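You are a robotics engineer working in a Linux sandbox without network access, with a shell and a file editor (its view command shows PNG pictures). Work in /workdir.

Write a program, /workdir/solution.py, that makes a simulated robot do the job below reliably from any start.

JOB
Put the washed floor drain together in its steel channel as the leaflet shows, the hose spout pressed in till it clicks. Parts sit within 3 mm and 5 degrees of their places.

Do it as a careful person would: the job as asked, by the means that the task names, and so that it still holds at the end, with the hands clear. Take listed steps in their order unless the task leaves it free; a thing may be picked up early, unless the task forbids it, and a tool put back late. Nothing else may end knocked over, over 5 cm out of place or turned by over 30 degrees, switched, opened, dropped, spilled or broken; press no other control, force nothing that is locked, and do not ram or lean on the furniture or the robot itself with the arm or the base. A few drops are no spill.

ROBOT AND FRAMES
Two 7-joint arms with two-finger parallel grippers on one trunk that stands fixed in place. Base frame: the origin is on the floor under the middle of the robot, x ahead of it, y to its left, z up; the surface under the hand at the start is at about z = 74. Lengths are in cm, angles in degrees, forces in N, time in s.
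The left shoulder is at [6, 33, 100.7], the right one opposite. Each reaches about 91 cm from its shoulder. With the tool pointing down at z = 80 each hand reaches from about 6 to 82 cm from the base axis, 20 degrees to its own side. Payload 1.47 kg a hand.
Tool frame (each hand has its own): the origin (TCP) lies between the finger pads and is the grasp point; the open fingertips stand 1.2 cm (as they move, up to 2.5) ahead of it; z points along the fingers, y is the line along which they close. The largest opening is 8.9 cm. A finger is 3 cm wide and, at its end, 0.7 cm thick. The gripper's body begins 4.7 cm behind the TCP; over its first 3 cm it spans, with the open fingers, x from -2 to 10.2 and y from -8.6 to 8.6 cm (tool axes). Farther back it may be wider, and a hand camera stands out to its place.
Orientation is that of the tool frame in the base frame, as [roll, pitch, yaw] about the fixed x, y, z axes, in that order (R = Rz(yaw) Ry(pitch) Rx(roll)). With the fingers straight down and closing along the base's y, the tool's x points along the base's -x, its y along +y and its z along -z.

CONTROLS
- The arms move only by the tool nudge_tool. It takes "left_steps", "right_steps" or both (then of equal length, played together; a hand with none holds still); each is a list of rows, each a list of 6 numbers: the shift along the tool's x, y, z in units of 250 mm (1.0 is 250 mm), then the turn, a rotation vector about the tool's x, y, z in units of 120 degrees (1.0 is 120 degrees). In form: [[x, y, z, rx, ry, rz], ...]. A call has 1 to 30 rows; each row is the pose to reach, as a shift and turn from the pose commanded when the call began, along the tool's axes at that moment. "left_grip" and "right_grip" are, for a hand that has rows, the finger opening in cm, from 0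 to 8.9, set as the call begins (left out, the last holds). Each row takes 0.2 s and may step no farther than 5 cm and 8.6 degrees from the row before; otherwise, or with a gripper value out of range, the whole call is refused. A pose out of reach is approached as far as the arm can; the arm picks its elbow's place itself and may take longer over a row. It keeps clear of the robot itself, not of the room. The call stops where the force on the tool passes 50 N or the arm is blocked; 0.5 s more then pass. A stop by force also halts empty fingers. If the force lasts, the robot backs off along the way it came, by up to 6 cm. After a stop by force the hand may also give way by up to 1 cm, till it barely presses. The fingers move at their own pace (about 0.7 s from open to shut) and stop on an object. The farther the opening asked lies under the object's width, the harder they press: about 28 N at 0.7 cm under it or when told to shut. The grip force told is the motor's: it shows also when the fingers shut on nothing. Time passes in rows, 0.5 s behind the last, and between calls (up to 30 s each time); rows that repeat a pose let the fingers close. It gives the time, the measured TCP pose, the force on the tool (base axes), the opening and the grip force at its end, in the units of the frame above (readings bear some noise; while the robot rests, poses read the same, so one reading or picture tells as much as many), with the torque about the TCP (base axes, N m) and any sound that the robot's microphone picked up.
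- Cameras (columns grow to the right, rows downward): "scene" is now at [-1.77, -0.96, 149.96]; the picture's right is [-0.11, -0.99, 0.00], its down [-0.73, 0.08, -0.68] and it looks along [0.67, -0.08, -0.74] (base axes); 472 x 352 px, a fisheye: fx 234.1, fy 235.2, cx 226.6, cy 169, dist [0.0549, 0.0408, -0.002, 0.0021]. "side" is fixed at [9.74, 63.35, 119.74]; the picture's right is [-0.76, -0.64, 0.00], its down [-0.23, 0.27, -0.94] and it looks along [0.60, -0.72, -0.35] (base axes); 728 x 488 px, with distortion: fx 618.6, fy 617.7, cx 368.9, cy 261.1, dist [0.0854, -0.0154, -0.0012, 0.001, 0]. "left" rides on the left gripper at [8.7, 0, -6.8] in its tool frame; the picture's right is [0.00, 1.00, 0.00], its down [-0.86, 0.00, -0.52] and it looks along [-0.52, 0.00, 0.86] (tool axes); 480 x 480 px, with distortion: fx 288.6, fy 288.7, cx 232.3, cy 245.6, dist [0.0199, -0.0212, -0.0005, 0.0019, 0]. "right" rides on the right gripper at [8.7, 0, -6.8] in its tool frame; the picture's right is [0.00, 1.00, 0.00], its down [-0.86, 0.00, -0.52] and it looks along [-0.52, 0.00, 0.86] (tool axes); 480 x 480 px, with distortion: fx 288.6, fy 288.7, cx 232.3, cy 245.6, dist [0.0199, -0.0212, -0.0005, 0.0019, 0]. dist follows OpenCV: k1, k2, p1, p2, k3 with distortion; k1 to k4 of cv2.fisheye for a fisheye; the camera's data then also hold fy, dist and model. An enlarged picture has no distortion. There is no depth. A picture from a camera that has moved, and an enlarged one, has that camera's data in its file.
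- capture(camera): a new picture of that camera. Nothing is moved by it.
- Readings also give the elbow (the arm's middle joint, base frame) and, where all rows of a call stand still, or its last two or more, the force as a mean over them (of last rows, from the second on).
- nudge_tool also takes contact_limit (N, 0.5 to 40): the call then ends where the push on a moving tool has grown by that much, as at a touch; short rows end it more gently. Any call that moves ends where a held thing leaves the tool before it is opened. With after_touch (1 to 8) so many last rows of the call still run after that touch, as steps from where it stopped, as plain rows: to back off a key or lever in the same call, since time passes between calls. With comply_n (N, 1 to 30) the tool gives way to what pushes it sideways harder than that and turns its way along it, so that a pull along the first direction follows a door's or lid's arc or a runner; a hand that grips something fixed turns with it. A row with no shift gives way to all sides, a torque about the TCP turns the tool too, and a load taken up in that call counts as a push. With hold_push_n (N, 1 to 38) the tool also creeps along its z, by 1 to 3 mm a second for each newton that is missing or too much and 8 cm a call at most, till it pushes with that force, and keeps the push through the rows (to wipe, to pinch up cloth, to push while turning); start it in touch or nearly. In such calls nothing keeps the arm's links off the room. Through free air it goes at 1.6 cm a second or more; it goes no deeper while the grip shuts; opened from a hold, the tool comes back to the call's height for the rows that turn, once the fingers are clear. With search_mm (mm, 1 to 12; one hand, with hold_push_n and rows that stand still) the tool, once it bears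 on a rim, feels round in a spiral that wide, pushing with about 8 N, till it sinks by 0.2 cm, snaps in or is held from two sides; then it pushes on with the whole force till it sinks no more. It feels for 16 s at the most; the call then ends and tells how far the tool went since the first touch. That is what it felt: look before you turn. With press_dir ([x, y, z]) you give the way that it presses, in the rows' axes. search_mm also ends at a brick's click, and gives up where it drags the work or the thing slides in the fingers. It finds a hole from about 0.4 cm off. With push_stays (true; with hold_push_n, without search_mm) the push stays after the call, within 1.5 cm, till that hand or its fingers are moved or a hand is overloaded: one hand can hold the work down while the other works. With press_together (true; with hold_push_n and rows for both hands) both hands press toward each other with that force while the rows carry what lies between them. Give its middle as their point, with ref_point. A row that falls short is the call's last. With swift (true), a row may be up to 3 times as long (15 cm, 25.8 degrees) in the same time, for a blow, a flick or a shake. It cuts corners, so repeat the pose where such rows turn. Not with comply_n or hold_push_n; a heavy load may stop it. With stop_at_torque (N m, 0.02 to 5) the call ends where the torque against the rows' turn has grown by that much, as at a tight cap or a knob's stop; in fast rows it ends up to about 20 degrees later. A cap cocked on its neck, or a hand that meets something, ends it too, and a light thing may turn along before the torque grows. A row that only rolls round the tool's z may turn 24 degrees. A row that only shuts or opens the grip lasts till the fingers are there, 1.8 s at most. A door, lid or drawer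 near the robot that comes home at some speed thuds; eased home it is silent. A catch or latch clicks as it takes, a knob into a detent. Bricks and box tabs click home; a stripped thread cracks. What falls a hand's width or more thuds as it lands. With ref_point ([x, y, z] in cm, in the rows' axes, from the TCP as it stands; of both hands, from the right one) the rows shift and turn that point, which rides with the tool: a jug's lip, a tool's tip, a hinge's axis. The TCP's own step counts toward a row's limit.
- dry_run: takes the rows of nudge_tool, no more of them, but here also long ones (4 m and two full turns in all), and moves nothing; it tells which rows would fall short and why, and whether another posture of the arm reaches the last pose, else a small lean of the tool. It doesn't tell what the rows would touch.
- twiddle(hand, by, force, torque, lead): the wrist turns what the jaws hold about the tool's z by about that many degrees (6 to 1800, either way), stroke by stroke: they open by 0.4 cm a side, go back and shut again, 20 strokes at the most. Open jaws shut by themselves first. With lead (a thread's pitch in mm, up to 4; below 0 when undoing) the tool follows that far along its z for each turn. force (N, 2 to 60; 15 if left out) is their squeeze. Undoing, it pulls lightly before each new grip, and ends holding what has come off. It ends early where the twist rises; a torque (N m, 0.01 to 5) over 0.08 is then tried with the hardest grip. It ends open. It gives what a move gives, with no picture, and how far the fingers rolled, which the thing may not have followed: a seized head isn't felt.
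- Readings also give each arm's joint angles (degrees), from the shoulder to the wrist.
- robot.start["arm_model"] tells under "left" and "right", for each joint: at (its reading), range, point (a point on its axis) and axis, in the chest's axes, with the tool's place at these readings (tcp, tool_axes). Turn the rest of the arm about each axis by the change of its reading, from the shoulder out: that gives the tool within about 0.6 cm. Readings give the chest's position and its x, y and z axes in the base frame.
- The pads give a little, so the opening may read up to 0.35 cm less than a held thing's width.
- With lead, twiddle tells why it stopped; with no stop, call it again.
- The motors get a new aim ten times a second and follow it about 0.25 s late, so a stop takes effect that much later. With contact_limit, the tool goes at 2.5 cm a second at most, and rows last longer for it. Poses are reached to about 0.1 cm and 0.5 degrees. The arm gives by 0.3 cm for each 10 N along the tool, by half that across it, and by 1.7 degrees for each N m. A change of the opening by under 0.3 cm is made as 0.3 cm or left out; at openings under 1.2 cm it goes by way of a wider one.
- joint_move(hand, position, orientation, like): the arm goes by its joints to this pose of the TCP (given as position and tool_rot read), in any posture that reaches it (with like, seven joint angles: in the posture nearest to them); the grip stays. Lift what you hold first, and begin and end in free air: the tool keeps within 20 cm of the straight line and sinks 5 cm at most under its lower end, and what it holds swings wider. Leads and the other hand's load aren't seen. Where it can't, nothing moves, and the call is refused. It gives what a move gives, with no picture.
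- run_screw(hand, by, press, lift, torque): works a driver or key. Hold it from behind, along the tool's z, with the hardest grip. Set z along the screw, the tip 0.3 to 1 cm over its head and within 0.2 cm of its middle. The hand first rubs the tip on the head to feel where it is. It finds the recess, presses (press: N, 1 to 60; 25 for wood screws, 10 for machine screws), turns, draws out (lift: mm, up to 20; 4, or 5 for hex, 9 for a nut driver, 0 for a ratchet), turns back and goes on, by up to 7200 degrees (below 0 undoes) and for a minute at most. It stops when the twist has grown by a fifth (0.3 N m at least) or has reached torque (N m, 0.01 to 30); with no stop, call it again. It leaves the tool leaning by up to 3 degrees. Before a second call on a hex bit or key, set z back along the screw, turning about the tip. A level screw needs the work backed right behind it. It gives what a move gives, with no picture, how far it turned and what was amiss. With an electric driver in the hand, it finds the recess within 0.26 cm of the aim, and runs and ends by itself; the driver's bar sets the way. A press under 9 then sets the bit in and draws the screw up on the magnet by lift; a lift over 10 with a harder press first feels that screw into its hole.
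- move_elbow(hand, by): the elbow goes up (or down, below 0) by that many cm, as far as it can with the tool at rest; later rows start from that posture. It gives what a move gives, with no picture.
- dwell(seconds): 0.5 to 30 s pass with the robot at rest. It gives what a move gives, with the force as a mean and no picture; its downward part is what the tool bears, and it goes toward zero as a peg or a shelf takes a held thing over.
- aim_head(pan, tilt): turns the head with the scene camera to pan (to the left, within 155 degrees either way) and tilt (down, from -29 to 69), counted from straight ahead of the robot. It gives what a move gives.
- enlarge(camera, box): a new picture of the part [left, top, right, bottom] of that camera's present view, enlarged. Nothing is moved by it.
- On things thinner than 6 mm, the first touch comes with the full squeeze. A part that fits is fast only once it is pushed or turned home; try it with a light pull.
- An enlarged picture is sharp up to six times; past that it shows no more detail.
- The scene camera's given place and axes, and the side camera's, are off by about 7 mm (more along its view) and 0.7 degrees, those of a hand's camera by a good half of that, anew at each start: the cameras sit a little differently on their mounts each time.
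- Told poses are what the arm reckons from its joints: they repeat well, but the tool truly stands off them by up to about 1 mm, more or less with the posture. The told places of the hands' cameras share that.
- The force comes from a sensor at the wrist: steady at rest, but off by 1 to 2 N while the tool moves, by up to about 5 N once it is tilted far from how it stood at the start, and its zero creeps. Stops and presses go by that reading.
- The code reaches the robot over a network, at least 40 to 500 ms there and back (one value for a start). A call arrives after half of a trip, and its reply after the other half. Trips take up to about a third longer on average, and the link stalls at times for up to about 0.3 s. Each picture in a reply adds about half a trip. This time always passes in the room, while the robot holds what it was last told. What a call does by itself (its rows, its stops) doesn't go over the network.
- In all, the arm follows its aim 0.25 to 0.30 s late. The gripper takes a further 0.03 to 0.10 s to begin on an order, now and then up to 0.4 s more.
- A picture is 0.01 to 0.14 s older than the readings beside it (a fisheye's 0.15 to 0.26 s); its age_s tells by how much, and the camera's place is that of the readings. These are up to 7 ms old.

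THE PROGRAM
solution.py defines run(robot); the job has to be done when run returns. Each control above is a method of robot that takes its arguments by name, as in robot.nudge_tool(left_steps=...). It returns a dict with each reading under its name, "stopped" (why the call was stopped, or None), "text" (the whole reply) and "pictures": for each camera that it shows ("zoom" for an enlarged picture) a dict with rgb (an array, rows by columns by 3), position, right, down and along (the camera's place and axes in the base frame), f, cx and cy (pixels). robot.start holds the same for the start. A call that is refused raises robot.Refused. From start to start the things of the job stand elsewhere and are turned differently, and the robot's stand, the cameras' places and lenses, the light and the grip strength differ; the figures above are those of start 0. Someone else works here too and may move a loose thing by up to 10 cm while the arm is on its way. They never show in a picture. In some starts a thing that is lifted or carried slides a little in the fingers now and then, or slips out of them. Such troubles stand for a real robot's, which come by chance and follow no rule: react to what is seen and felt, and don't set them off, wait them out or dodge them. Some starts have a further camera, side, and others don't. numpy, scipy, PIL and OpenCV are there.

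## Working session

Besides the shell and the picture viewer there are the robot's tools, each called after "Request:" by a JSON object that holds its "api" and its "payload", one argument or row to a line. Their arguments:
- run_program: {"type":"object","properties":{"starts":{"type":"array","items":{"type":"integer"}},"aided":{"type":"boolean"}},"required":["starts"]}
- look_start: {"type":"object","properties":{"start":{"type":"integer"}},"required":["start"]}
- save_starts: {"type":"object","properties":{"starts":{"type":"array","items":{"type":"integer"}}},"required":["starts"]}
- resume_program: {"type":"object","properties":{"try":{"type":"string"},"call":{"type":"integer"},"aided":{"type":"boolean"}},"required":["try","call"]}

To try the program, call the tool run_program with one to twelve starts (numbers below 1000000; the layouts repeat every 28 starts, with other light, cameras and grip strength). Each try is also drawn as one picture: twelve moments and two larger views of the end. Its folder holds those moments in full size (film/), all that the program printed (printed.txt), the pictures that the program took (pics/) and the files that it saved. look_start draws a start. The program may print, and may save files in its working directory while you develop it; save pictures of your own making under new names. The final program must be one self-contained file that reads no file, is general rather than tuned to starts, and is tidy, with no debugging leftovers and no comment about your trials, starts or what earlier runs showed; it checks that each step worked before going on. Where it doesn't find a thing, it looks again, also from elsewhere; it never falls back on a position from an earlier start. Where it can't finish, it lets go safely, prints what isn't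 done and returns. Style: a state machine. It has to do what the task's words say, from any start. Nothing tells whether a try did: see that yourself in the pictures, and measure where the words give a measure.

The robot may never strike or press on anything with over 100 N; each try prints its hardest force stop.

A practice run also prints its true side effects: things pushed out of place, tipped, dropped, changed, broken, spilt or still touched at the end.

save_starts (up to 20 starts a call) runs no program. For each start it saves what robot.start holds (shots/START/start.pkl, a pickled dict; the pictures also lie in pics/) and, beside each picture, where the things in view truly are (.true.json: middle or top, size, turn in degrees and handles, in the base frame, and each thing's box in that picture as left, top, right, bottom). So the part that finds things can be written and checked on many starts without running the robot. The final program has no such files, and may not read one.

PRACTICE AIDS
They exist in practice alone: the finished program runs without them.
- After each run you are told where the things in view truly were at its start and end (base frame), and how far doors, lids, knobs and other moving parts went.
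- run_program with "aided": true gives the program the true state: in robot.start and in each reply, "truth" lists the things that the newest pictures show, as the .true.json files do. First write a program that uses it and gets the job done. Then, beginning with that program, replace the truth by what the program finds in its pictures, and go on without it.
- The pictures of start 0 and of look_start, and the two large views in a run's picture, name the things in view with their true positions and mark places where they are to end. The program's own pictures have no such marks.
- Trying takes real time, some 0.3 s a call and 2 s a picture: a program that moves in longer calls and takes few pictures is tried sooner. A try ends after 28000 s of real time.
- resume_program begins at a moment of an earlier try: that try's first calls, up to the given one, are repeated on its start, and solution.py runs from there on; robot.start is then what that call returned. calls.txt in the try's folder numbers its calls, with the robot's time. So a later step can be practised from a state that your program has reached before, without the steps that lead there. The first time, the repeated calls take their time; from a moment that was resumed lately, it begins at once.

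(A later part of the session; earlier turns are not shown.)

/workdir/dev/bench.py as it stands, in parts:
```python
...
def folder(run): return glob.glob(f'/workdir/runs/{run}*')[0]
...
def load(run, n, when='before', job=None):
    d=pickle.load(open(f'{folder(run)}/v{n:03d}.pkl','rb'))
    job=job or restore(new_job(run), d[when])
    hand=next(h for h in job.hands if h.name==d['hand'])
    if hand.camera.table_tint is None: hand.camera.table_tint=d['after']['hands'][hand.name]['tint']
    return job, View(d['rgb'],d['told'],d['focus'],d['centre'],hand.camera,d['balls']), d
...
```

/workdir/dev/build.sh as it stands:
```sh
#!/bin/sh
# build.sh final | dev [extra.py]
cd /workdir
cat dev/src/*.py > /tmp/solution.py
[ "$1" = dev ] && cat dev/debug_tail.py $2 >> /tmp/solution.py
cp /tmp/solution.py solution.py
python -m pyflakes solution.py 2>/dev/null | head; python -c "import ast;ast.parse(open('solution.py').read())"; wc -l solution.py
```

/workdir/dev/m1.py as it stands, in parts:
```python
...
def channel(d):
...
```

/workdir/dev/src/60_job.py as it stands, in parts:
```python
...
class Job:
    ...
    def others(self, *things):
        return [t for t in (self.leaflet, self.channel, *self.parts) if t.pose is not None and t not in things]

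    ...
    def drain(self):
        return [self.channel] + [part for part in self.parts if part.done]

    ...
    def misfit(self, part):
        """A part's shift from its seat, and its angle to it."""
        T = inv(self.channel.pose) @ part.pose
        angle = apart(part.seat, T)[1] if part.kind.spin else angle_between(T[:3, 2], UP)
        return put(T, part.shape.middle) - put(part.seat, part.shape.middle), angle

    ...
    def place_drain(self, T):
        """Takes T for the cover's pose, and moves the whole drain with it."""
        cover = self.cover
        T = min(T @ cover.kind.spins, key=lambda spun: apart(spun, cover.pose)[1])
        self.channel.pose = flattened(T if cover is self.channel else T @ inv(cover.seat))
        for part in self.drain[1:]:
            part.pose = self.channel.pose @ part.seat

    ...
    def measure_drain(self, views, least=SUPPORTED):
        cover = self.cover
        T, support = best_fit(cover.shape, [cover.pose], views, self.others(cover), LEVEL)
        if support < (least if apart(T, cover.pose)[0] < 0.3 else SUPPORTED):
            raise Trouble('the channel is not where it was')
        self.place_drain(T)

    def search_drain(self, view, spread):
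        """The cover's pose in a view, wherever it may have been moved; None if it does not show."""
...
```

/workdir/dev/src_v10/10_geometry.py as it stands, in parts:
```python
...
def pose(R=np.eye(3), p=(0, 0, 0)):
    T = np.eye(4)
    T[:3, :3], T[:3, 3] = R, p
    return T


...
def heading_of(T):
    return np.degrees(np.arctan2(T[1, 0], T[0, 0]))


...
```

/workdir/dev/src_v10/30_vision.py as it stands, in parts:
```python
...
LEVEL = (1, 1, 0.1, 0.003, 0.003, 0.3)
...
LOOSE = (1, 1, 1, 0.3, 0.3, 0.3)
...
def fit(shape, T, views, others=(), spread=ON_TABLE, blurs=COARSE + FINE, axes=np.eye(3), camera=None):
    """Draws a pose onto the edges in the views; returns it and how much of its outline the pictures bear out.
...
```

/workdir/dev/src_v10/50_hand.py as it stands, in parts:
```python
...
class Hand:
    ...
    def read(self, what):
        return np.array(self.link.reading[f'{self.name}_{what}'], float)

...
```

Request:
{"api": "run_program", "payload": {
  "starts": [111,112,113,114,115,116,117,118,119,120,121,122]
}}

```text
start 111: the program ran to its end; ended at 1151 s after 542 calls; force stops 0; side effects: none; picture: runs/072_start111/film.png
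truly, at the start (base frame, cm): drain channel middle [41.0, 11.5, 79.3], turned -10.0 degrees; drain seal middle [57.8, 33.2, 75.2], turned 178.0 degrees; odour trap middle [69.7, 6.3, 76.7], turned -144.0 degrees; dip tube middle [60.1, 45.3, 76.4], turned -88.0 degrees; hair basket middle [65.4, 18.2, 75.4], turned 63.0 degrees; hair comb middle [61.6, -36.6, 75.1], turned 111.0 degrees; hair comb middle [42.9, -14.1, 75.1], turned -109.0 degrees; drain grate middle [80.1, -17.4, 75.0], turned -87.0 degrees; hose spout middle [61.4, -19.1, 75.8], turned 121.0 degrees
truly, at the end (base frame, cm): drain channel middle [41.0, 11.5, 79.3], turned -10.0 degrees; drain seal middle [41.0, 11.5, 78.9], turned 127.0 degrees; odour trap middle [41.1, 11.5, 78.4], turned -101.0 degrees; dip tube middle [41.0, 11.5, 79.4], turned 171.0 degrees; hair basket middle [41.0, 11.6, 82.5], turned 38.0 degrees; hair comb middle [49.6, 10.1, 82.6], turned 170.0 degrees; hair comb middle [32.4, 13.1, 82.6], turned -10.0 degrees; drain grate middle [41.1, 11.6, 85.0], turned -10.0 degrees; hose spout middle [41.1, 11.6, 87.7], turned -40.0 degrees
SEAT: the seal has slipped out of the fingers
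The seal sits within 0.5 mm and 0.1 degrees of its place.
The odour trap sits within 0.5 mm and 0.3 degrees of its place.
SEAT: the dip tube has slipped out of the fingers
The dip tube sits within 0.6 mm and 0.2 degrees of its place.
The hair basket sits within 0.8 mm and 0.6 degrees of its place.
The hair comb sits within 0.2 mm and 1.0 degrees of its place.
The hair comb sits within 1.1 mm and 0.7 degrees of its place.
The grate sits within 0.4 mm and 0.4 degrees of its place.
The hose spout sits within 0.4 mm and 0.1 degrees of its place.
The drain is put together, and the hose spout has clicked.
real 1449 s, calls 542, pictures 161

start 112: the program ran to its end; ended at 921 s after 442 calls; force stops 0; side effects: none; picture: runs/072_start112/film.png
truly, at the start (base frame, cm): drain channel middle [55.0, -0.3, 79.3], turned 141.0 degrees; drain seal middle [75.3, -4.8, 75.2], turned -83.0 degrees; odour trap middle [59.4, 25.2, 76.7], turned -47.0 degrees; dip tube middle [76.5, 21.2, 76.4], turned 9.0 degrees; hair basket middle [66.4, 34.6, 75.4], turned -97.0 degrees; hair comb middle [50.9, -21.4, 75.1], turned -28.0 degrees; hair comb middle [62.9, -26.1, 75.1], turned -4.0 degrees; drain grate middle [89.7, -29.2, 75.0], turned 1.0 degrees; hose spout middle [60.8, -49.0, 75.8], turned 135.0 degrees
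truly, at the end (base frame, cm): drain channel middle [49.3, 1.2, 79.3], turned 141.0 degrees; drain seal middle [49.4, 1.2, 78.9], turned -39.0 degrees; odour trap middle [49.4, 1.2, 78.4], turned -38.0 degrees; dip tube middle [49.4, 1.2, 79.4], turned 14.0 degrees; hair basket middle [49.4, 1.2, 82.5], turned -91.0 degrees; hair comb middle [42.5, 6.7, 82.6], turned 141.0 degrees; hair comb middle [56.1, -4.4, 82.6], turned -39.0 degrees; drain grate middle [49.4, 1.2, 85.0], turned -39.0 degrees; hose spout middle [49.4, 1.2, 87.7], turned -54.0 degrees
SEAT: the channel is not where it was
The seal sits within 0.6 mm and 0.4 degrees of its place.
The odour trap sits within 0.7 mm and 0.6 degrees of its place.
The dip tube sits within 0.1 mm and 0.3 degrees of its place.
The hair basket sits within 1.1 mm and 0.4 degrees of its place.
The hair comb sits within 0.5 mm and 0.8 degrees of its place.
The hair comb sits within 1.1 mm and 0.9 degrees of its place.
The grate sits within 0.4 mm and 0.5 degrees of its place.
The hose spout sits within 0.8 mm and 0.2 degrees of its place.
The drain is put together, and the hose spout has clicked.
real 1202 s, calls 442, pictures 135

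start 113: the program ran to its end; ended at 854 s after 419 calls; force stops 0; side effects: none; picture: runs/072_start113/film.png
truly, at the start (base frame, cm): drain channel middle [51.3, -1.7, 79.3], turned -37.0 degrees; drain seal middle [72.2, 32.4, 75.2], turned 116.0 degrees; odour trap middle [57.5, 29.3, 76.7], turned 149.0 degrees; dip tube middle [75.3, 20.1, 76.4], turned -83.0 degrees; hair basket middle [74.6, 7.1, 75.4], turned -91.0 degrees; hair comb middle [51.8, -40.6, 75.1], turned 136.0 degrees; hair comb middle [47.7, -19.8, 75.1], turned 103.0 degrees; drain grate middle [85.5, -40.4, 75.0], turned 118.0 degrees; hose spout middle [47.6, -31.5, 75.8], turned 9.0 degrees
truly, at the end (base frame, cm): drain channel middle [51.3, -1.7, 79.3], turned -37.0 degrees; drain seal middle [51.3, -1.7, 78.9], turned 138.0 degrees; odour trap middle [51.3, -1.7, 78.3], turned 149.0 degrees; dip tube middle [51.3, -1.7, 79.4], turned -86.0 degrees; hair basket middle [51.3, -1.7, 82.4], turned -48.0 degrees; hair comb middle [44.2, 3.7, 82.6], turned 143.0 degrees; hair comb middle [58.3, -6.9, 82.6], turned 143.0 degrees; drain grate middle [51.3, -1.6, 85.0], turned 143.0 degrees; hose spout middle [51.3, -1.6, 87.7], turned 98.0 degrees
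The seal sits within 0.6 mm and 0.3 degrees of its place.
The odour trap sits within 0.2 mm and 0.5 degrees of its place.
The dip tube sits within 0.7 mm and 0.2 degrees of its place.
The hair basket sits within 0.6 mm and 0.3 degrees of its place.
The hair comb sits within 0.6 mm and 0.9 degrees of its place.
The hair comb sits within 0.2 mm and 0.6 degrees of its place.
The grate sits within 0.3 mm and 0.5 degrees of its place.
The hose spout sits within 0.7 mm and 0.0 degrees of its place.
The drain is put together, and the hose spout has clicked.
real 1132 s, calls 419, pictures 126

start 114: the program ran to its end; ended at 926 s after 464 calls; force stops 0; side effects: none; picture: runs/072_start114/film.png
truly, at the start (base frame, cm): drain channel middle [48.6, 14.0, 79.3], turned -1.0 degrees; drain seal middle [71.3, 13.9, 75.2], turned -170.0 degrees; odour trap middle [54.1, 25.8, 76.7], turned -132.0 degrees; dip tube middle [66.3, 41.4, 76.4], turned -8.0 degrees; hair basket middle [69.5, 28.2, 75.4], turned 172.0 degrees; hair comb middle [76.8, 0.0, 75.1], turned -6.0 degrees; hair comb middle [52.1, -2.5, 75.1], turned 91.0 degrees; drain grate middle [89.3, -9.8, 75.0], turned -90.0 degrees; hose spout middle [55.1, -23.9, 75.8], turned -155.0 degrees
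truly, at the end (base frame, cm): drain channel middle [48.6, 14.0, 79.3], turned -1.0 degrees; drain seal middle [48.6, 14.0, 78.9], turned 115.0 degrees; odour trap middle [48.7, 14.0, 78.4], turned -124.0 degrees; dip tube middle [48.7, 14.0, 79.4], turned -7.0 degrees; hair basket middle [48.6, 14.0, 82.5], turned 163.0 degrees; hair comb middle [57.4, 13.9, 82.6], turned 0.0 degrees; hair comb middle [39.8, 14.2, 82.6], turned 179.0 degrees; drain grate middle [48.7, 14.0, 85.0], turned -1.0 degrees; hose spout middle [48.7, 14.0, 87.7], turned -45.0 degrees
The seal sits within 0.6 mm and 0.1 degrees of its place.
The odour trap sits within 0.9 mm and 0.4 degrees of its place.
The dip tube sits within 1.2 mm and 0.5 degrees of its place.
The hair basket sits within 0.3 mm and 0.5 degrees of its place.
SEAT: the hair comb has slipped out of the fingers
The hair comb sits within 0.7 mm and 0.8 degrees of its place.
The hair comb sits within 0.8 mm and 1.0 degrees of its place.
PICK: the grate is not where it was
The grate sits within 0.8 mm and 0.1 degrees of its place.
The hose spout sits within 0.5 mm and 0.1 degrees of its place.
The drain is put together, and the hose spout has clicked.
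real 1211 s, calls 464, pictures 141

start 115: the program ran to its end; ended at 906 s after 405 calls; force stops 0; side effects: none; picture: runs/072_start115/film.png
truly, at the start (base frame, cm): drain channel middle [53.8, 5.3, 79.3], turned -82.0 degrees; drain seal middle [73.5, 2.0, 75.2], turned -59.0 degrees; odour trap middle [51.1, 33.8, 76.7], turned -82.0 degrees; dip tube middle [73.9, 40.6, 76.4], turned -90.0 degrees; hair basket middle [71.0, 30.5, 75.4], turned 67.0 degrees; hair comb middle [58.0, -27.4, 75.1], turned -21.0 degrees; hair comb middle [43.4, -36.7, 75.1], turned -167.0 degrees; drain grate middle [76.8, -36.8, 75.0], turned -82.0 degrees; hose spout middle [63.6, -43.2, 75.8], turned 95.0 degrees
truly, at the end (base frame, cm): drain channel middle [53.8, 5.3, 79.3], turned -82.0 degrees; drain seal middle [53.9, 5.3, 78.9], turned -5.0 degrees; odour trap middle [53.9, 5.3, 78.3], turned -78.0 degrees; dip tube middle [53.9, 5.3, 79.4], turned -87.0 degrees; hair basket middle [53.8, 5.3, 82.4], turned 4.0 degrees; hair comb middle [55.1, -3.4, 82.6], turned -82.0 degrees; hair comb middle [52.7, 14.0, 82.6], turned -82.0 degrees; drain grate middle [53.8, 5.3, 85.0], turned -82.0 degrees; hose spout middle [53.8, 5.3, 87.7], turned -37.0 degrees
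The seal sits within 0.5 mm and 0.2 degrees of its place.
The odour trap sits within 1.0 mm and 0.5 degrees of its place.
The dip tube sits within 1.5 mm and 0.5 degrees of its place.
The hair basket sits within 1.6 mm and 0.3 degrees of its place.
The hair comb sits within 0.8 mm and 0.2 degrees of its place.
The hair comb sits within 1.0 mm and 0.3 degrees of its place.
The grate sits within 0.8 mm and 0.5 degrees of its place.
The hose spout sits within 0.4 mm and 0.1 degrees of its place.
The drain is put together, and the hose spout has clicked.
real 1171 s, calls 405, pictures 124

start 116: the program ran to its end; ended at 1081 s after 517 calls; force stops 0; side effects: none; picture: runs/072_start116/film.png
truly, at the start (base frame, cm): drain channel middle [51.4, -8.9, 79.3], turned -146.0 degrees; drain seal middle [53.5, 10.8, 75.2], turned -4.0 degrees; odour trap middle [72.5, 8.6, 76.7], turned 5.0 degrees; dip tube middle [65.4, 8.9, 76.4], turned 179.0 degrees; hair basket middle [52.9, 21.6, 75.4], turned 143.0 degrees; hair comb middle [42.3, -26.1, 75.1], turned -80.0 degrees; hair comb middle [78.6, -1.3, 75.1], turned -24.0 degrees; drain grate middle [75.2, -38.5, 75.0], turned -88.0 degrees; hose spout middle [59.6, -29.8, 75.8], turned 115.0 degrees
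truly, at the end (base frame, cm): drain channel middle [51.4, -8.9, 79.3], turned -145.0 degrees; drain seal middle [51.4, -9.0, 78.9], turned -33.0 degrees; odour trap middle [51.4, -9.0, 78.4], turned -69.0 degrees; dip tube middle [51.5, -9.0, 79.4], turned 173.0 degrees; hair basket middle [51.5, -9.0, 82.5], turned 121.0 degrees; hair comb middle [44.2, -13.9, 82.6], turned 35.0 degrees; hair comb middle [58.7, -4.0, 82.6], turned 34.0 degrees; drain grate middle [51.3, -9.0, 85.0], turned -145.0 degrees; hose spout middle [51.3, -9.0, 87.7], turned -86.0 degrees
The seal sits within 0.8 mm and 0.9 degrees of its place.
PICK: the odour trap has slipped out of the fingers
The odour trap sits within 1.0 mm and 1.1 degrees of its place.
The dip tube sits within 1.4 mm and 1.0 degrees of its place.
The hair basket sits within 1.7 mm and 0.2 degrees of its place.
The hair comb sits within 0.8 mm and 1.3 degrees of its place.
The hair comb sits within 0.9 mm and 0.7 degrees of its place.
The grate sits within 0.8 mm and 0.4 degrees of its place.
The hose spout sits within 0.5 mm and 0.2 degrees of its place.
The drain is put together, and the hose spout has clicked.
real 1381 s, calls 517, pictures 155

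start 117: the program ran to its end; ended at 869 s after 402 calls; force stops 0; side effects: none; picture: runs/072_start117/film.png
truly, at the start (base frame, cm): drain channel middle [49.5, 11.2, 79.3], turned -67.0 degrees; drain seal middle [69.1, 0.6, 75.2], turned -27.0 degrees; odour trap middle [69.7, 16.6, 76.7], turned -130.0 degrees; dip tube middle [65.8, 40.2, 76.4], turned 77.0 degrees; hair basket middle [75.6, 30.1, 75.4], turned -147.0 degrees; hair comb middle [66.1, -15.2, 75.1], turned 59.0 degrees; hair comb middle [76.2, -37.5, 75.1], turned 24.0 degrees; drain grate middle [88.1, -31.0, 75.0], turned 94.0 degrees; hose spout middle [41.0, -33.3, 75.8], turned -178.0 degrees
truly, at the end (base frame, cm): drain channel middle [49.6, 11.2, 79.3], turned -67.0 degrees; drain seal middle [49.6, 11.2, 78.9], turned -30.0 degrees; odour trap middle [49.7, 11.2, 78.3], turned -139.0 degrees; dip tube middle [49.6, 11.2, 79.4], turned 76.0 degrees; hair basket middle [49.7, 11.3, 82.4], turned -120.0 degrees; hair comb middle [53.1, 3.2, 82.6], turned 113.0 degrees; hair comb middle [46.2, 19.3, 82.6], turned 113.0 degrees; drain grate middle [49.5, 11.2, 85.0], turned 113.0 degrees; hose spout middle [49.5, 11.2, 87.7], turned 72.0 degrees
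The seal sits within 0.6 mm and 0.4 degrees of its place.
The odour trap sits within 1.0 mm and 0.3 degrees of its place.
The dip tube sits within 0.7 mm and 0.2 degrees of its place.
The hair basket sits within 0.9 mm and 0.8 degrees of its place.
The hair comb sits within 0.7 mm and 0.6 degrees of its place.
The hair comb sits within 0.6 mm and 0.4 degrees of its place.
The grate sits within 1.2 mm and 0.5 degrees of its place.
The hose spout sits within 1.0 mm and 0.3 degrees of its place.
The drain is put together, and the hose spout has clicked.
real 1160 s, calls 402, pictures 124

start 118: the program ran to its end; ended at 817 s after 403 calls; force stops 0; side effects: none; picture: runs/072_start118/film.png
truly, at the start (base frame, cm): drain channel middle [49.1, 11.7, 79.3], turned -5.0 degrees; drain seal middle [46.7, 26.8, 75.2], turned -129.0 degrees; odour trap middle [74.8, 47.7, 76.7], turned 14.0 degrees; dip tube middle [47.7, 42.3, 76.4], turned 74.0 degrees; hair basket middle [74.8, 16.4, 75.4], turned 48.0 degrees; hair comb middle [45.3, -6.4, 75.1], turned 140.0 degrees; hair comb middle [72.8, 0.5, 75.1], turned -176.0 degrees; drain grate middle [77.5, -16.4, 75.0], turned 9.0 degrees; hose spout middle [63.3, -29.5, 75.8], turned 126.0 degrees
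truly, at the end (base frame, cm): drain channel middle [49.1, 11.7, 79.3], turned -5.0 degrees; drain seal middle [49.1, 11.8, 78.9], turned -127.0 degrees; odour trap middle [49.1, 11.7, 78.4], turned 45.0 degrees; dip tube middle [49.1, 11.8, 79.4], turned 75.0 degrees; hair basket middle [49.1, 11.8, 82.5], turned 58.0 degrees; hair comb middle [40.3, 12.4, 82.6], turned 175.0 degrees; hair comb middle [57.8, 11.1, 82.6], turned 175.0 degrees; drain grate middle [49.1, 11.7, 85.0], turned -5.0 degrees; hose spout middle [49.1, 11.7, 87.7], turned -65.0 degrees
The seal sits within 0.5 mm and 1.0 degrees of its place.
The odour trap sits within 0.5 mm and 1.0 degrees of its place.
The dip tube sits within 0.8 mm and 1.0 degrees of its place.
The hair basket sits within 0.7 mm and 0.2 degrees of its place.
The hair comb sits within 1.0 mm and 0.9 degrees of its place.
The hair comb sits within 0.8 mm and 0.4 degrees of its place.
The grate sits within 0.8 mm and 0.2 degrees of its place.
The hose spout sits within 0.6 mm and 0.3 degrees of its place.
The drain is put together, and the hose spout has clicked.
real 1102 s, calls 403, pictures 126

start 119: the program ran to its end; ended at 905 s after 442 calls; force stops 0; side effects: none; picture: runs/072_start119/film.png
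truly, at the start (base frame, cm): drain channel middle [61.7, 3.9, 79.3], turned -91.0 degrees; drain seal middle [48.9, 9.5, 75.2], turned 105.0 degrees; odour trap middle [73.1, 30.1, 76.7], turned -139.0 degrees; dip tube middle [64.1, 45.8, 76.4], turned 146.0 degrees; hair basket middle [74.3, 20.8, 75.4], turned 82.0 degrees; hair comb middle [53.3, -17.1, 75.1], turned 94.0 degrees; hair comb middle [45.3, -4.6, 75.1], turned -164.0 degrees; drain grate middle [82.9, -29.4, 75.0], turned -86.0 degrees; hose spout middle [56.3, -26.9, 75.8], turned 108.0 degrees
truly, at the end (base frame, cm): drain channel middle [61.7, 3.9, 79.3], turned -91.0 degrees; drain seal middle [61.7, 3.9, 78.9], turned 81.0 degrees; odour trap middle [61.7, 4.0, 78.4], turned -131.0 degrees; dip tube middle [61.7, 3.9, 79.4], turned 144.0 degrees; hair basket middle [61.7, 3.9, 82.5], turned 86.0 degrees; hair comb middle [61.5, -4.9, 82.6], turned 89.0 degrees; hair comb middle [61.9, 12.6, 82.6], turned -91.0 degrees; drain grate middle [61.7, 3.8, 85.0], turned -91.0 degrees; hose spout middle [61.7, 3.8, 87.7], turned -60.0 degrees
The seal sits within 0.7 mm and 0.5 degrees of its place.
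The odour trap sits within 1.3 mm and 0.4 degrees of its place.
The dip tube sits within 1.5 mm and 0.1 degrees of its place.
The hair basket sits within 0.7 mm and 0.7 degrees of its place.
The hair comb sits within 0.5 mm and 0.4 degrees of its place.
The hair comb sits within 0.9 mm and 0.4 degrees of its place.
The grate sits within 0.9 mm and 0.4 degrees of its place.
The hose spout sits within 0.4 mm and 0.2 degrees of its place.
The drain is put together, and the hose spout has clicked.
real 1170 s, calls 442, pictures 127

start 120: the program ran to its end; ended at 1064 s after 523 calls; force stops 0; side effects: none; picture: runs/072_start120/film.png
truly, at the start (base frame, cm): drain channel middle [64.3, -6.5, 79.3], turned -153.0 degrees; drain seal middle [57.7, 12.1, 75.2], turned 127.0 degrees; odour trap middle [62.7, 24.2, 76.7], turned 22.0 degrees; dip tube middle [47.8, 28.4, 76.4], turned 96.0 degrees; hair basket middle [75.0, 14.3, 75.4], turned 2.0 degrees; hair comb middle [64.6, -31.3, 75.1], turned 6.0 degrees; hair comb middle [44.4, -30.7, 75.1], turned -75.0 degrees; drain grate middle [84.2, -37.3, 75.0], turned -143.0 degrees; hose spout middle [48.2, -24.5, 75.8], turned -98.0 degrees
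truly, at the end (base frame, cm): drain channel middle [64.3, -6.5, 79.3], turned -153.0 degrees; drain seal middle [64.4, -6.5, 78.9], turned 53.0 degrees; odour trap middle [64.4, -6.5, 78.4], turned -33.0 degrees; dip tube middle [64.4, -6.6, 79.4], turned 99.0 degrees; hair basket middle [64.4, -6.6, 82.5], turned -13.0 degrees; hair comb middle [72.2, -2.5, 82.6], turned -153.0 degrees; hair comb middle [56.5, -10.5, 82.6], turned -153.0 degrees; drain grate middle [64.4, -6.6, 85.0], turned -153.0 degrees; hose spout middle [64.4, -6.6, 87.7], turned 58.0 degrees
PICK: the seal is not where it was
The seal sits within 0.5 mm and 0.1 degrees of its place.
The odour trap sits within 0.4 mm and 0.5 degrees of its place.
The dip tube sits within 0.5 mm and 0.2 degrees of its place.
PICK: the hair basket has slipped out of the fingers
The hair basket sits within 1.1 mm and 0.4 degrees of its place.
The hair comb sits within 0.6 mm and 1.3 degrees of its place.
The hair comb sits within 0.7 mm and 0.8 degrees of its place.
The grate sits within 0.8 mm and 0.3 degrees of its place.
The hose spout sits within 0.3 mm and 0.3 degrees of its place.
The drain is put together, and the hose spout has clicked.
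real 1312 s, calls 523, pictures 147

start 121: the program ran to its end; ended at 1068 s after 549 calls; force stops 0; side effects: none; picture: runs/072_start121/film.png
truly, at the start (base frame, cm): drain channel middle [53.2, 15.9, 79.3], turned -95.0 degrees; drain seal middle [65.1, 47.9, 75.2], turned 133.0 degrees; odour trap middle [73.6, 20.7, 76.7], turned -75.0 degrees; dip tube middle [60.5, 38.7, 76.4], turned 13.0 degrees; hair basket middle [72.0, 12.1, 75.4], turned 136.0 degrees; hair comb middle [66.2, -5.2, 75.1], turned -110.0 degrees; hair comb middle [64.0, -19.7, 75.1], turned -10.0 degrees; drain grate middle [82.7, -18.1, 75.0], turned -85.0 degrees; hose spout middle [54.4, -20.2, 75.8], turned 99.0 degrees
truly, at the end (base frame, cm): drain channel middle [53.2, 15.9, 79.3], turned -95.0 degrees; drain seal middle [53.2, 15.9, 78.9], turned 130.0 degrees; odour trap middle [53.2, 16.0, 78.4], turned -68.0 degrees; dip tube middle [53.2, 15.9, 79.4], turned 12.0 degrees; hair basket middle [53.2, 15.9, 82.5], turned 135.0 degrees; hair comb middle [52.5, 7.2, 82.6], turned -95.0 degrees; hair comb middle [53.9, 24.7, 82.6], turned -95.0 degrees; drain grate middle [53.1, 16.0, 85.0], turned -95.0 degrees; hose spout middle [53.1, 16.0, 87.7], turned 69.0 degrees
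SEAT: the seal met something on its way down
The seal sits within 0.9 mm and 0.5 degrees of its place.
The odour trap sits within 0.8 mm and 0.6 degrees of its place.
The dip tube sits within 0.7 mm and 0.5 degrees of its place.
The hair basket sits within 0.5 mm and 0.1 degrees of its place.
The hair comb sits within 1.0 mm and 0.6 degrees of its place.
The hair comb sits within 0.5 mm and 0.8 degrees of its place.
SEAT: the grate has slipped out of the fingers
The grate sits within 1.3 mm and 0.1 degrees of its place.
The hose spout sits within 0.3 mm and 0.3 degrees of its place.
The drain is put together, and the hose spout has clicked.
real 1359 s, calls 549, pictures 163

start 122: the program ran to its end; ended at 1152 s after 507 calls; force stops 0; side effects: none; picture: runs/072_start122/film.png
truly, at the start (base frame, cm): drain channel middle [49.3, 10.6, 79.3], turned 6.0 degrees; drain seal middle [70.1, 3.2, 75.2], turned -93.0 degrees; odour trap middle [70.6, 19.6, 76.7], turned 72.0 degrees; dip tube middle [55.5, 35.9, 76.4], turned 155.0 degrees; hair basket middle [50.6, 25.1, 75.4], turned 153.0 degrees; hair comb middle [60.9, -7.9, 75.1], turned -6.0 degrees; hair comb middle [47.9, -20.9, 75.1], turned -32.0 degrees; drain grate middle [85.5, -23.8, 75.0], turned 2.0 degrees; hose spout middle [71.6, -9.9, 75.8], turned 22.0 degrees
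truly, at the end (base frame, cm): drain channel middle [49.0, 14.1, 79.3], turned 6.0 degrees; drain seal middle [49.0, 14.1, 78.9], turned -109.0 degrees; odour trap middle [49.0, 14.1, 78.4], turned 51.0 degrees; dip tube middle [49.0, 14.2, 79.4], turned 150.0 degrees; hair basket middle [49.0, 14.1, 82.5], turned 140.0 degrees; hair comb middle [40.2, 13.2, 82.6], turned 6.0 degrees; hair comb middle [57.8, 14.9, 82.6], turned 6.0 degrees; drain grate middle [49.0, 14.1, 85.0], turned 6.0 degrees; hose spout middle [49.0, 14.1, 87.7], turned -54.0 degrees
PICK: the seal is not where it was
The seal sits within 0.6 mm and 1.2 degrees of its place.
The odour trap sits within 1.1 mm and 1.1 degrees of its place.
The dip tube sits within 0.8 mm and 0.7 degrees of its place.
The hair basket sits within 0.9 mm and 0.4 degrees of its place.
The hair comb sits within 0.8 mm and 0.8 degrees of its place.
The hair comb sits within 1.3 mm and 1.4 degrees of its place.
The hair comb sits within 1.3 mm and 1.8 degrees of its place.
The hair comb sits within 0.6 mm and 0.9 degrees of its place.
The hair comb sits within 0.5 mm and 1.0 degrees of its place.
The grate sits within 1.6 mm and 0.1 degrees of its place.
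The hose spout sits within 0.4 mm and 0.3 degrees of its place.
The drain is put together, and the hose spout has clicked.
real 1402 s, calls 507, pictures 161
```

```bash
cd /workdir; grep -v '^  c' runs/072_start122/log.txt | cut -c1-150 | sed -n '/^REVIEW/,/^PLAN grate/p' | grep -A3 '^REVIEW'; for r in runs/07[12]_*; do echo "$(basename $r) $(awk '/^[A-Z]/{if(s!="" && n!=1)printf "%s:%d/%d ",s,n,f; s=($1=="SEAT")?$2"_"$3:""; n=0;f=0} /L4.5/{n++} /L11/{f++}' $r/log.txt)"; done; cat > /tmp/t57.py <<'EOF'
exec(open('/workdir/dev/bench.py').read())
import re
for run in ('072_start122','068_start55','068_start86'):
    txt=open(folder(run)+'/log.txt').read()
    for blk in re.findall(r'^REVIEW.*?(?=^[A-Z])',txt,re.S|re.M):
        ns=[int(n) for n in re.findall(r'^    v(\d+)',blk,re.M)][-2:]
        job,v,d=load(run,ns[-1]); views=[load(run,n,job=job)[1] for n in ns]
        C0=job.channel.pose
        job.place_drain(job.search_drain(views[-1],LEVEL)); job.measure_drain(views,0.24)
        print(run,ns,'channel',C0[:3,3],job.channel.pose[:3,3],heading_of(job.channel.pose))
        for part in job.drain[1:]:
            if not part.kind.pusher:
                part.pose,s=fit(part.shape,part.pose,views,job.others(part),LOOSE); print('   ',part.kind.name,'%.2f'%s,*job.misfit(part))
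EOF
python /tmp/t57.py
```

```text
REVIEW grate real 979 call 308
    v99 0.31 0.53 J0.94 J1.71 0.54 
    v100 0.57 0.57 J1.98 J1.98 0.58 0.55 0.53 0.52 0.49 
FIND grate real 997 call 314
--
REVIEW grate real 1023 call 324
    v105 0.56 0.56 J1.98 J1.98 0.56 
    v106 0.36 0.55 J0.96 J1.73 0.55 0.56 0.56 0.54 0.49 
FIND grate real 1035 call 330
--
REVIEW grate real 1067 call 340
    v111 0.31 0.54 J0.96 J1.72 0.54 
    v112 0.58 0.58 J2.00 J2.00 0.58 0.55 0.52 0.47 0.48 
FIND grate real 1080 call 346
071_start100 odour_trap:0/0 
071_start101 
071_start102 hair_comb:2/0 
071_start103 hair_comb:3/1 
071_start104 hair_comb:2/0 
071_start105 odour_trap:5/4 
071_start106 
071_start107 hair_comb:2/0 
071_start108 hair_comb:2/0 
071_start109 
071_start110 
071_start99 hair_comb:3/1 
072_start111 seal_real:0/0 dip_tube:0/0 hair_comb:3/1 
072_start112 seal_real:0/0 hair_comb:3/1 hair_comb:3/1 
072_start113 hair_comb:2/0 hair_comb:3/1 
072_start114 hair_comb:0/0 
072_start115 hair_comb:2/0 
072_start116 
072_start117 grate_real:2/1 
072_start118 hair_comb:2/0 hair_comb:3/1 
072_start119 hair_comb:2/0 
072_start120 hair_comb:2/0 
072_start121 seal_real:6/6 hair_comb:2/0 hair_comb:2/0 grate_real:0/0 
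072_start122 
072_start122 [99, 100] channel [49.05 13.91 74.09] [48.91 14.   73.98] 6.151490702085635
    hair basket 0.53 [-0.    0.07  0.03] 0.8706768591172944
    hair comb 0.52 [-0.01  0.07  0.02] 2.4251834816464437
    hair comb 0.49 [ 0.01 -0.19  0.22] 1.7638680610096058
072_start122 [105, 106] channel [48.88 14.04 74.  ] [48.93 13.99 73.94] 6.221818879789628
    hair basket 0.56 [0.02 0.08 0.05] 1.1748606725261592
    hair comb 0.54 [-0.04  0.07 -0.02] 1.4035344447745315
    hair comb 0.49 [-0.   -0.17  0.25] 2.2156785608059226
072_start122 [111, 112] channel [49.08 13.93 74.04] [48.94 14.   73.97] 6.15197571389565
    hair basket 0.52 [-0.01  0.07  0.04] 0.8642644608778769
    hair comb 0.47 [-0.    0.06  0.  ] 3.477641121377832
    hair comb 0.48 [ 0.01 -0.2   0.24] 1.2602066328005959
068_start55 [103, 104] channel [41.01 11.31 74.08] [41.05 11.39 74.  ] 170.04495345841394
    hair basket 0.38 [-0.06  0.01  0.1 ] 2.1908745742883977
    hair comb 0.46 [0.03 0.11 0.64] 2.447792646903387
    hair comb 0.47 [-0.16 -0.13  0.37] 1.5099322085772804
068_start55 [113, 114] channel [41.25 11.39 74.07] [41.22 11.43 74.02] 169.8971409817537
    hair basket 0.55 [-0.07 -0.04  0.05] 1.0767051068079643
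    hair comb 0.56 [-0.    0.06  0.07] 2.7572436332565333
    hair comb 0.56 [ 0.01 -0.01 -0.08] 0.6086199900096385
068_start86 [104, 105] channel [48.77 14.07 73.95] [48.76 14.07 73.93] -0.615252805294675
    hair basket 0.55 [0.11 0.02 0.09] 1.9042983140364216
    hair comb 0.50 [-0.08 -0.01  0.12] 5.556467893547236
    hair comb 0.52 [ 0.01  0.05 -0.02] 1.6377441286682026
068_start86 [110, 111] channel [48.7  14.15 73.87] [48.7  14.09 73.9 ] -0.6232469117513926
    hair basket 0.54 [ 0.15  0.06 -0.  ] 1.148199672102889
    hair comb 0.56 [ 0.09  0.05 -0.03] 1.7461089859609227
    hair comb 0.51 [ 0.02  0.13 -0.19] 1.3630962629005643
```

```bash
cd /workdir; sed -n '/^PICK seal/,/^NEXT_PART seal/p' runs/072_start121/log.txt | sed 's/ q \[[^]]*\]//' | cut -c1-135 | head -90
```

```text
PICK seal real 353 call 62
  c63 nudge l n7 t162 [65.68 45.74 90.2 ] F [ 0.5 -0.6  0.3] w 3.2 0.1 
    v14 0.68 
  c65 nudge l n20 L6 t167 [65.73 45.75 80.35] F [ 0.6 -0.4  0.2] w 3.2 0.1 
    v15 0.64 
  c67 nudge l n10 L6 t170 [65.58 45.78 77.45] F [ 0.5 -0.3  0.1] w 3.2 0.0 
    v16 0.60 
  c69 nudge l n2 t172 [65.83 45.71 77.39] F [ 0.4 -0.6  0.3] w 3.2 0.0 
  c70 nudge l n4 t173 [65.8  45.72 77.39] F [ 0.5 -0.5  0.1] w 1.4 25.4 
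  c71 nudge l n6 L12 t175 [65.77 45.71 79.36] F [ 0.6 -0.3 -0.2] w 1.4 25.1 
  c72 nudge l n7 t177 [65.82 45.76 90.31] F [ 0.6 -0.4 -0.2] w 1.36 25.7 
INSPECT seal real 370 call 72
  -> SEAT left cost 0.45 grip [ 1.09 -1.8   3.37] lean 3 w 1.4
    v17 0.61 
SEAT seal real 371 call 73
  c74 nudge l n9 t181 [62.05 27.46 90.48] F [ 0.3 -0.4  0.2] w 1.36 25.3 
  c75 nudge l n9 t183 [53.6  13.85 90.19] F [ 0.4 -0.6 -0.2] w 1.36 24.2 
    v18 0.59 0.65 
    v19  
  c78 nudge l n19 L5 t189 [53.66 13.76 82.61] F [ 0.3 -0.6 -0.2] w 1.31 23.3 
    v20 0.41 0.37 
  c80 nudge l n2 t196 [54.2  13.85 82.6 ] F [ 0.4 -0.4  0.2] w 1.31 23.5 
  c81 nudge l n9 L4.5 t198 [54.07 13.9  81.93] F [ 1.3 -0.7 -0.6] w 1.31 23.3 row 7 (left hand): TOUCH; the commanded pose now lies on 
  c82 nudge l n5 L11 t199 [54.08 13.92 81.92] F [ 0.8 -0.6  0.2] w 1.31 22.7 row 4 (left hand): TOUCH; the commanded pose now lies on t
  c83 nudge l n2 t200 [54.15 13.93 82.47] F [ 0.7 -0.7  0.1] w 1.31 23.3 
    v21 0.45 
  c85 nudge l n2 L5 t202 [53.77 13.9  82.24] F [ 0.8 -0.3  0.3] w 1.31 22.9 
    v22 0.69 
  c87 nudge l n2 t204 [53.49 13.88 82.09] F [ 0.5 -0.5 -0.1] w 1.31 23.7 
  c88 nudge l n9 L4.5 t206 [53.5  13.85 81.82] F [ 0.4 -0.2  0.6] w 1.31 23.1 row 6 (left hand): TOUCH; the commanded pose now lies on 
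  c89 nudge l n7 L11 t207 [53.5  13.83 81.83] F [ 0.7 -0.4  0. ] w 1.31 22.9 row 5 (left hand): TOUCH; the commanded pose now lies on t
  c90 nudge l n2 t208 [53.51 13.86 82.03] F [ 0.4 -0.7  0.2] w 1.31 23.1 
    v23 0.69 
  c92 nudge l n1 L5 t210 [53.74 13.84 82.04] F [ 0.5 -0.8  0.1] w 1.31 23.0 
    v24 0.67 
  c94 nudge l n2 t212 [53.81 13.84 82.12] F [ 0.6 -0.5 -0.1] w 1.31 22.7 
  c95 nudge l n9 L4.5 t214 [53.83 13.84 81.81] F [ 0.4 -0.4  0.5] w 1.31 23.1 row 5 (left hand): TOUCH; the commanded pose now lies on 
  c96 nudge l n7 L11 t215 [53.83 13.84 81.81] F [ 0.4 -0.4  0.1] w 1.31 23.4 row 5 (left hand): TOUCH; the commanded pose now lies on t
  c97 nudge l n2 t216 [53.82 13.81 82.1 ] F [ 0.4 -0.6  0.3] w 1.31 23.6 
    v25 0.69 
  c99 nudge l n1 L5 t218 [53.6  13.91 81.99] F [ 0.5 -0.5  0.1] w 1.31 23.0 
    v26 0.69 
  c101 nudge l n2 t220 [53.68 13.94 82.08] F [ 0.6 -0.6  0.2] w 1.31 23.6 
  c102 nudge l n9 L4.5 t222 [53.72 13.92 81.84] F [ 0.8 -0.6  0.5] w 1.31 23.0 row 6 (left hand): TOUCH; the commanded pose now lies on
  c103 nudge l n7 L11 t224 [53.67 13.97 81.84] F [-1.5 -0.5  4.6] w 1.31 22.6 row 6 (left hand): TOUCH; the commanded pose now lies on 
  c104 nudge l n2 t225 [53.68 13.98 82.03] F [ 0.4 -0.7  0.3] w 1.31 23.1 
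    v27 0.67 
  c106 nudge l n2 L5 t227 [53.62 13.83 81.84] F [0.6 1.1 2.5] w 1.31 23.2 
    v28 0.68 
  c108 nudge l n2 t229 [53.65 13.71 81.83] F [-1.   3.1  6.3] w 1.31 23.0 
  c109 nudge l n9 L4.5 t230 [53.65 13.66 81.83] F [ 0.8 -1.1  0. ] w 1.31 23.1 row 3 (left hand): TOUCH; the commanded pose now lies on
  c110 nudge l n9 L11 t231 [53.66 13.66 81.83] F [ 0.8 -0.8  0.3] w 1.31 22.9 row 5 (left hand): TOUCH; the commanded pose now lies on 
    v29 0.69 
  c112 nudge l n2 L5 t233 [53.47 13.94 81.81] F [ 1.1 -1.8  3.4] w 1.31 23.0 
    v30 0.67 
  c114 nudge l n2 t235 [53.43 13.97 81.82] F [ 2.  -2.5  4.1] w 1.31 22.8 
  c115 nudge l n10 L4.5 t236 [53.35 14.06 81.86] F [ 0.6 -0.8  0.9] w 1.31 23.4 row 3 (left hand): TOUCH; the commanded pose now lies o
  c116 nudge l n10 L11 t238 [53.36 14.07 81.86] F [ 0.6 -0.2  0.6] w 1.31 22.8 row 6 (left hand): TOUCH; the commanded pose now lies on
    v31 0.68 
  c118 nudge l n2 L5 t240 [53.47 14.12 81.83] F [ 0.6 -0.6  0.6] w 1.31 22.7 row 2 (left hand): TOUCH; the commanded pose now lies on t
  TROUBLE the seal met something on its way down
RECOVER seal real 486 call 118
  c119 nudge l n5 t242 [53.47 14.08 88.63] F [ 0.7 -0.5  0.1] w 1.31 23.1 
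  c120 nudge l n11 t245 [ 58.05  16.87 107.89] F [ 0.8 -0.7  0.1] w 1.31 22.9 
    v32 0.50 0.30 0.50 J2.15 J1.69 J2.15 0.51 
  c122 nudge l n13 t250 [ 54.2   12.98 110.59] F [ 0.8 -0.5  0. ] w 1.31 23.6 
  c123 nudge l n13 t253 [ 50.2   10.69 113.1 ] F [ 1.1 -0.5 -0.5] w 1.31 23.1 
  c124 nudge l n12 t256 [ 46.67   9.17 114.79] F [ 0.6 -0.7  0.2] w 1.31 23.2 
    v33 0.49 0.49 0.49 J2.18 J2.18 J2.18 0.49 0.49 
INSPECT seal real 513 call 125
  -> PUT_DOWN left cost 16.33 grip [ 1.26 -1.91  1.76] lean 3 w 1.4
    v34 0.63 
PUT_DOWN seal real 522 call 126
  c127 nudge l n11 t264 [ 49.26   1.62 106.47] F [ 0.7 -0.6  0. ] w 1.31 23.1 
  c128 nudge l n11 t267 [49.44 -5.12 97.78] F [ 0.9 -0.8  0.4] w 1.31 22.7 
  c129 nudge l n11 t270 [ 47.8  -10.24  89.68] F [ 0.8 -0.8  0.3] w 1.31 23.2 
  c130 nudge l n24 L5 t275 [ 47.82 -10.26  77.9 ] F [ 0.7 -0.9  0.3] w 1.31 23.1 
  c131 nudge l n8 L4 t277 [ 47.86 -10.23  76.76] F [ 1.  -1.   0.3] w 1.31 22.3 
  c132 nudge l n4 t279 [ 47.85 -10.23  76.76] F [ 0.9 -1.2  0.7] w 2.21 0.1 
  c133 nudge l n2 t280 [47.83 -9.9  76.77] F [ 0.7 -1.1  0.7] w 2.21 0.4 
  c134 nudge l n4 t281 [47.82 -9.9  76.77] F [ 0.7 -1.1  0.4] w 2.99 0.2 
  c135 nudge l n6 L8 t283 [48.22 -9.92 76.76] F [ 1.  -0.6  0.5] w 2.99 0.0 
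  c136 nudge l n3 t285 [48.3  -9.89 79.77] F [ 0.7 -0.4  0.7] w 2.99 0.0 
    v35 0.14 0.11 
  c138 nudge l n6 t287 [48.34 -9.85 89.6 ] F [ 0.6 -0.7  0.5] w 2.99 0.0 
FIND seal real 551 call 138
  c139 nudge l n13 t290 [ 53.43  25.1  102.41] F [ 0.6 -0.5  0.3] w 2.99 0.0 
  c140 nudge l n13 t293 [ 29.82  49.92 108.03] F [ 1.1 -1.2  0.4] w 2.99 0.0 
  c141 move_ l n0 t294 [ 29.87  49.96 108.03] F [ 0.6 -1.1  0.4] w 2.99 0.1 
  c142 nudge r n10 t297 [ 49.81 -29.63  99.6 ] F [ 0.2 -0.1  0.1] w 8.88 0.1 
```

```bash
cd /workdir; sed -n '/^INSPECT odour/,/^NEXT_PART odour/p' runs/071_start105/log.txt | sed 's/ q \[[^]]*\]//' | cut -c1-135 | head -70
```

```text
INSPECT odour trap real 562 call 154
  -> SEAT right cost 0.50 grip [0.03 0.01 6.43] lean 0 w 5.4
    v42 0.68 
SEAT odour trap real 566 call 155
  c156 nudge r n8 t396 [48.97  5.   93.76] F [ 0.1  0.5 -0.1] w 5.41 24.8 
  c157 nudge r n8 t399 [48.52 -9.68 93.23] F [ 0.2 -0.2  0. ] w 5.41 24.7 
    v43 0.56 0.68 
    v44  
  c160 nudge r n16 L5 t405 [48.61 -9.65 87.1 ] F [ 0.1 -0.2 -0.2] w 5.41 24.7 
    v45 0.71 
  c162 nudge r n30 L4.5 t410 [48.61 -9.57 86.17] F [ 0.3 -0.1  0.1] w 5.41 25.1 row 9 (right hand): TOUCH; the commanded pose now lies 
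  c163 nudge r n23 L11 t412 [48.67 -9.6  86.16] F [-0.6 -0.3  0. ] w 5.41 24.7 row 6 (right hand): TOUCH; the commanded pose now lies o
  c164 nudge r n2 t413 [48.59 -9.59 87.11] F [0.2 0.  0.1] w 5.41 25.0 
    v46 0.70 
  c166 nudge r n1 L5 t416 [48.36 -9.53 87.05] F [ 0.1 -0.1 -0.5] w 5.41 24.4 
    v47 0.70 
  c168 nudge r n30 L4.5 t420 [48.46 -9.54 86.16] F [ 0.2 -0.5  0.5] w 5.41 25.3 row 9 (right hand): TOUCH; the commanded pose now lies 
  c169 nudge r n24 L11 t422 [48.48 -9.57 86.14] F [ 0.4 -0.9  1.1] w 5.41 24.6 row 7 (right hand): TOUCH; the commanded pose now lies o
  c170 nudge r n2 t424 [48.4  -9.47 87.01] F [ 0.  -0.3 -0.2] w 5.41 24.4 
    v48 0.69 
  c172 nudge r n1 L5 t426 [48.65 -9.72 87.1 ] F [ 0.1 -0.2 -0.1] w 5.41 24.3 
    v49 0.69 
  c174 nudge r n30 L4.5 t430 [48.59 -9.72 86.11] F [ 0.3  0.  -0.2] w 5.41 24.8 row 9 (right hand): TOUCH; the commanded pose now lies 
  c175 nudge r n23 L11 t432 [48.61 -9.68 86.09] F [0.2 0.1 0.3] w 5.36 24.6 row 5 (right hand): TOUCH; the commanded pose now lies on t
  c176 nudge r n2 t434 [48.54 -9.75 87.09] F [ 0.5 -0.2 -0.3] w 5.36 24.8 
    v50 0.70 
  c178 nudge r n1 L5 t436 [48.64 -9.52 87.05] F [ 0.2 -0.3 -0.1] w 5.36 24.4 
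    v51 0.70 
  c180 nudge r n2 t439 [48.52 -9.45 87.08] F [ 0.2 -0.1 -0.4] w 5.36 24.3 
  c181 nudge r n30 L4.5 t442 [48.54 -9.52 86.17] F [ 0.  -0.2 -0.1] w 5.36 24.1 row 8 (right hand): TOUCH; the commanded pose now lies 
  c182 nudge r n24 L11 t444 [48.61 -9.52 86.18] F [ 0.2 -0.2 -0.3] w 5.36 24.9 row 6 (right hand): TOUCH; the commanded pose now lies o
  c183 nudge r n2 t445 [48.6  -9.44 87.01] F [ 0.4  0.  -0.5] w 5.36 24.6 
    v52 0.71 
  c185 nudge r n1 L5 t448 [48.34 -9.76 87.05] F [ 0.2  0.  -0.5] w 5.36 24.5 
    v53 0.70 
  c187 nudge r n30 L4.5 t457 [48.36 -9.7  82.56] F [ 0.3  0.  -0.3] w 5.36 24.3 
  c188 nudge r n4 t459 [48.34 -9.77 82.64] F [ 0.4 -0.3 -0.1] w 6.16 0.1 
  c189 nudge r n3 t460 [48.35 -9.74 85.6 ] F [ 0.3 -0.2  0. ] w 6.16 0.1 
    v54 0.73 0.15 
  c191 nudge r n6 t464 [48.31 -9.75 93.66] F [ 0.2 -0.1 -0.1] w 6.16 0.1 
CHECK odour trap real 664 call 191
  c192 nudge r n2 t465 [50.66 -9.49 92.69] F [ 0.1 -0.1  0.4] w 6.16 0.1 
    v55  
  c194 nudge r n8 t468 [49.28 -8.61 92.79] F [ 0.1 -0.5  0. ] w 6.16 0.0 
  c195 nudge r n8 t471 [48.06 -7.91 92.74] F [ 0.1 -0.1  0.2] w 6.16 0.1 
    v56 0.62 0.65 
NEXT_PART odour trap real 671 call 196
```

```bash
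cd /workdir; dev/build.sh final; cmp solution.py dev/final_v5.py && echo same as final_v5; awk 'length>120' solution.py | wc -l; grep -nE 'open\(|pickle|truth|imwrite|time\.sleep|dev only' solution.py; grep -n '#' solution.py | grep -v -- '----' | sed 's/^\([0-9]*\):.*# /\1 /' | cut -c1-125
```

```text
2255 solution.py
same as final_v5
0
318 what the pads' edges have to keep from the rest of the part
330 by how much the closing fingers turn the part on the spot
353 the tilts at which it can lie on a level surface
354 the turn about z that leaves it alike; 0 if it is round
355 its poses in the finished drain, in the channel's frame
357 how far above its seat it first meets its guide
358 how far above its seat the fingers may let go of it
359 the opening and the height at which the fingertips can push it home
361 it squashes and falls out if it is gripped from outside
426 deeper in, the rim creeps up the pads
468 its place in the channel's frame, once one is taken
524 Warmth and greenness of each colour, counted from the table's own.
527 How far (cm) a fit looks for edges, step by step.
531 How far a fit may stray from its guess: three shifts (cm), three turns (radians).
537 The likeness and the edge that a hidden pixel counts with.
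539 The robot's own stand shows up to this x; it is as grey as the steel and in parts as dark as the seal.
743 the grate is grey as well, and its slots would pass for the spout's ribs
830 the arms travel this high over the table: clear of the channel, wherever it may have been moved
831 how far a hand stays back before and after a handover
832 by how much a part may come down deeper than it is meant to
833 how far the fingers open to let go in a narrow place
834 how much closer than to other things they may come to a soft part that lies askew
835 up, and back toward the shoulder
1125 added to its readings, so that both hands agree on where the channel is
1369 those heard before it
1379 of the part
1380 of the drain, since it was last found
1384 Where a hand looks over the table from, round by round: x, y (to its own side), z, heading (outward), lean.
1389 scores by which a thing counts as seen from afar, from close by, beyond doubt
1390 the share of its outline that has to show where a thing is expected
1391 How a held part may have slid: along the tool's x and z, and about its y.
1396 how far arm and fingers give, in cm for each newton
1397 by how much a grip may turn out tighter at the seat than it was planned
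1398 how far the channel is pushed at a time to make room
1399 from farther off its place than this, it is pushed back in the end
1400 how far a part is drawn nearer at a time
1401 the opening for pushing a ring over: too wide for it to slip over both fingers
1402 for one part
1403 how often the job goes back to a part that was done
1426 also a degenerate view or plan
1662 the pads centre its collar more surely than the camera can tell
1674 a leaning finger stays wedged in the bore till it is set upright
1887 it was moved meanwhile
1945 in any one view, its slots and edges may pass for the part
2056 a wedged part comes free by and by
```

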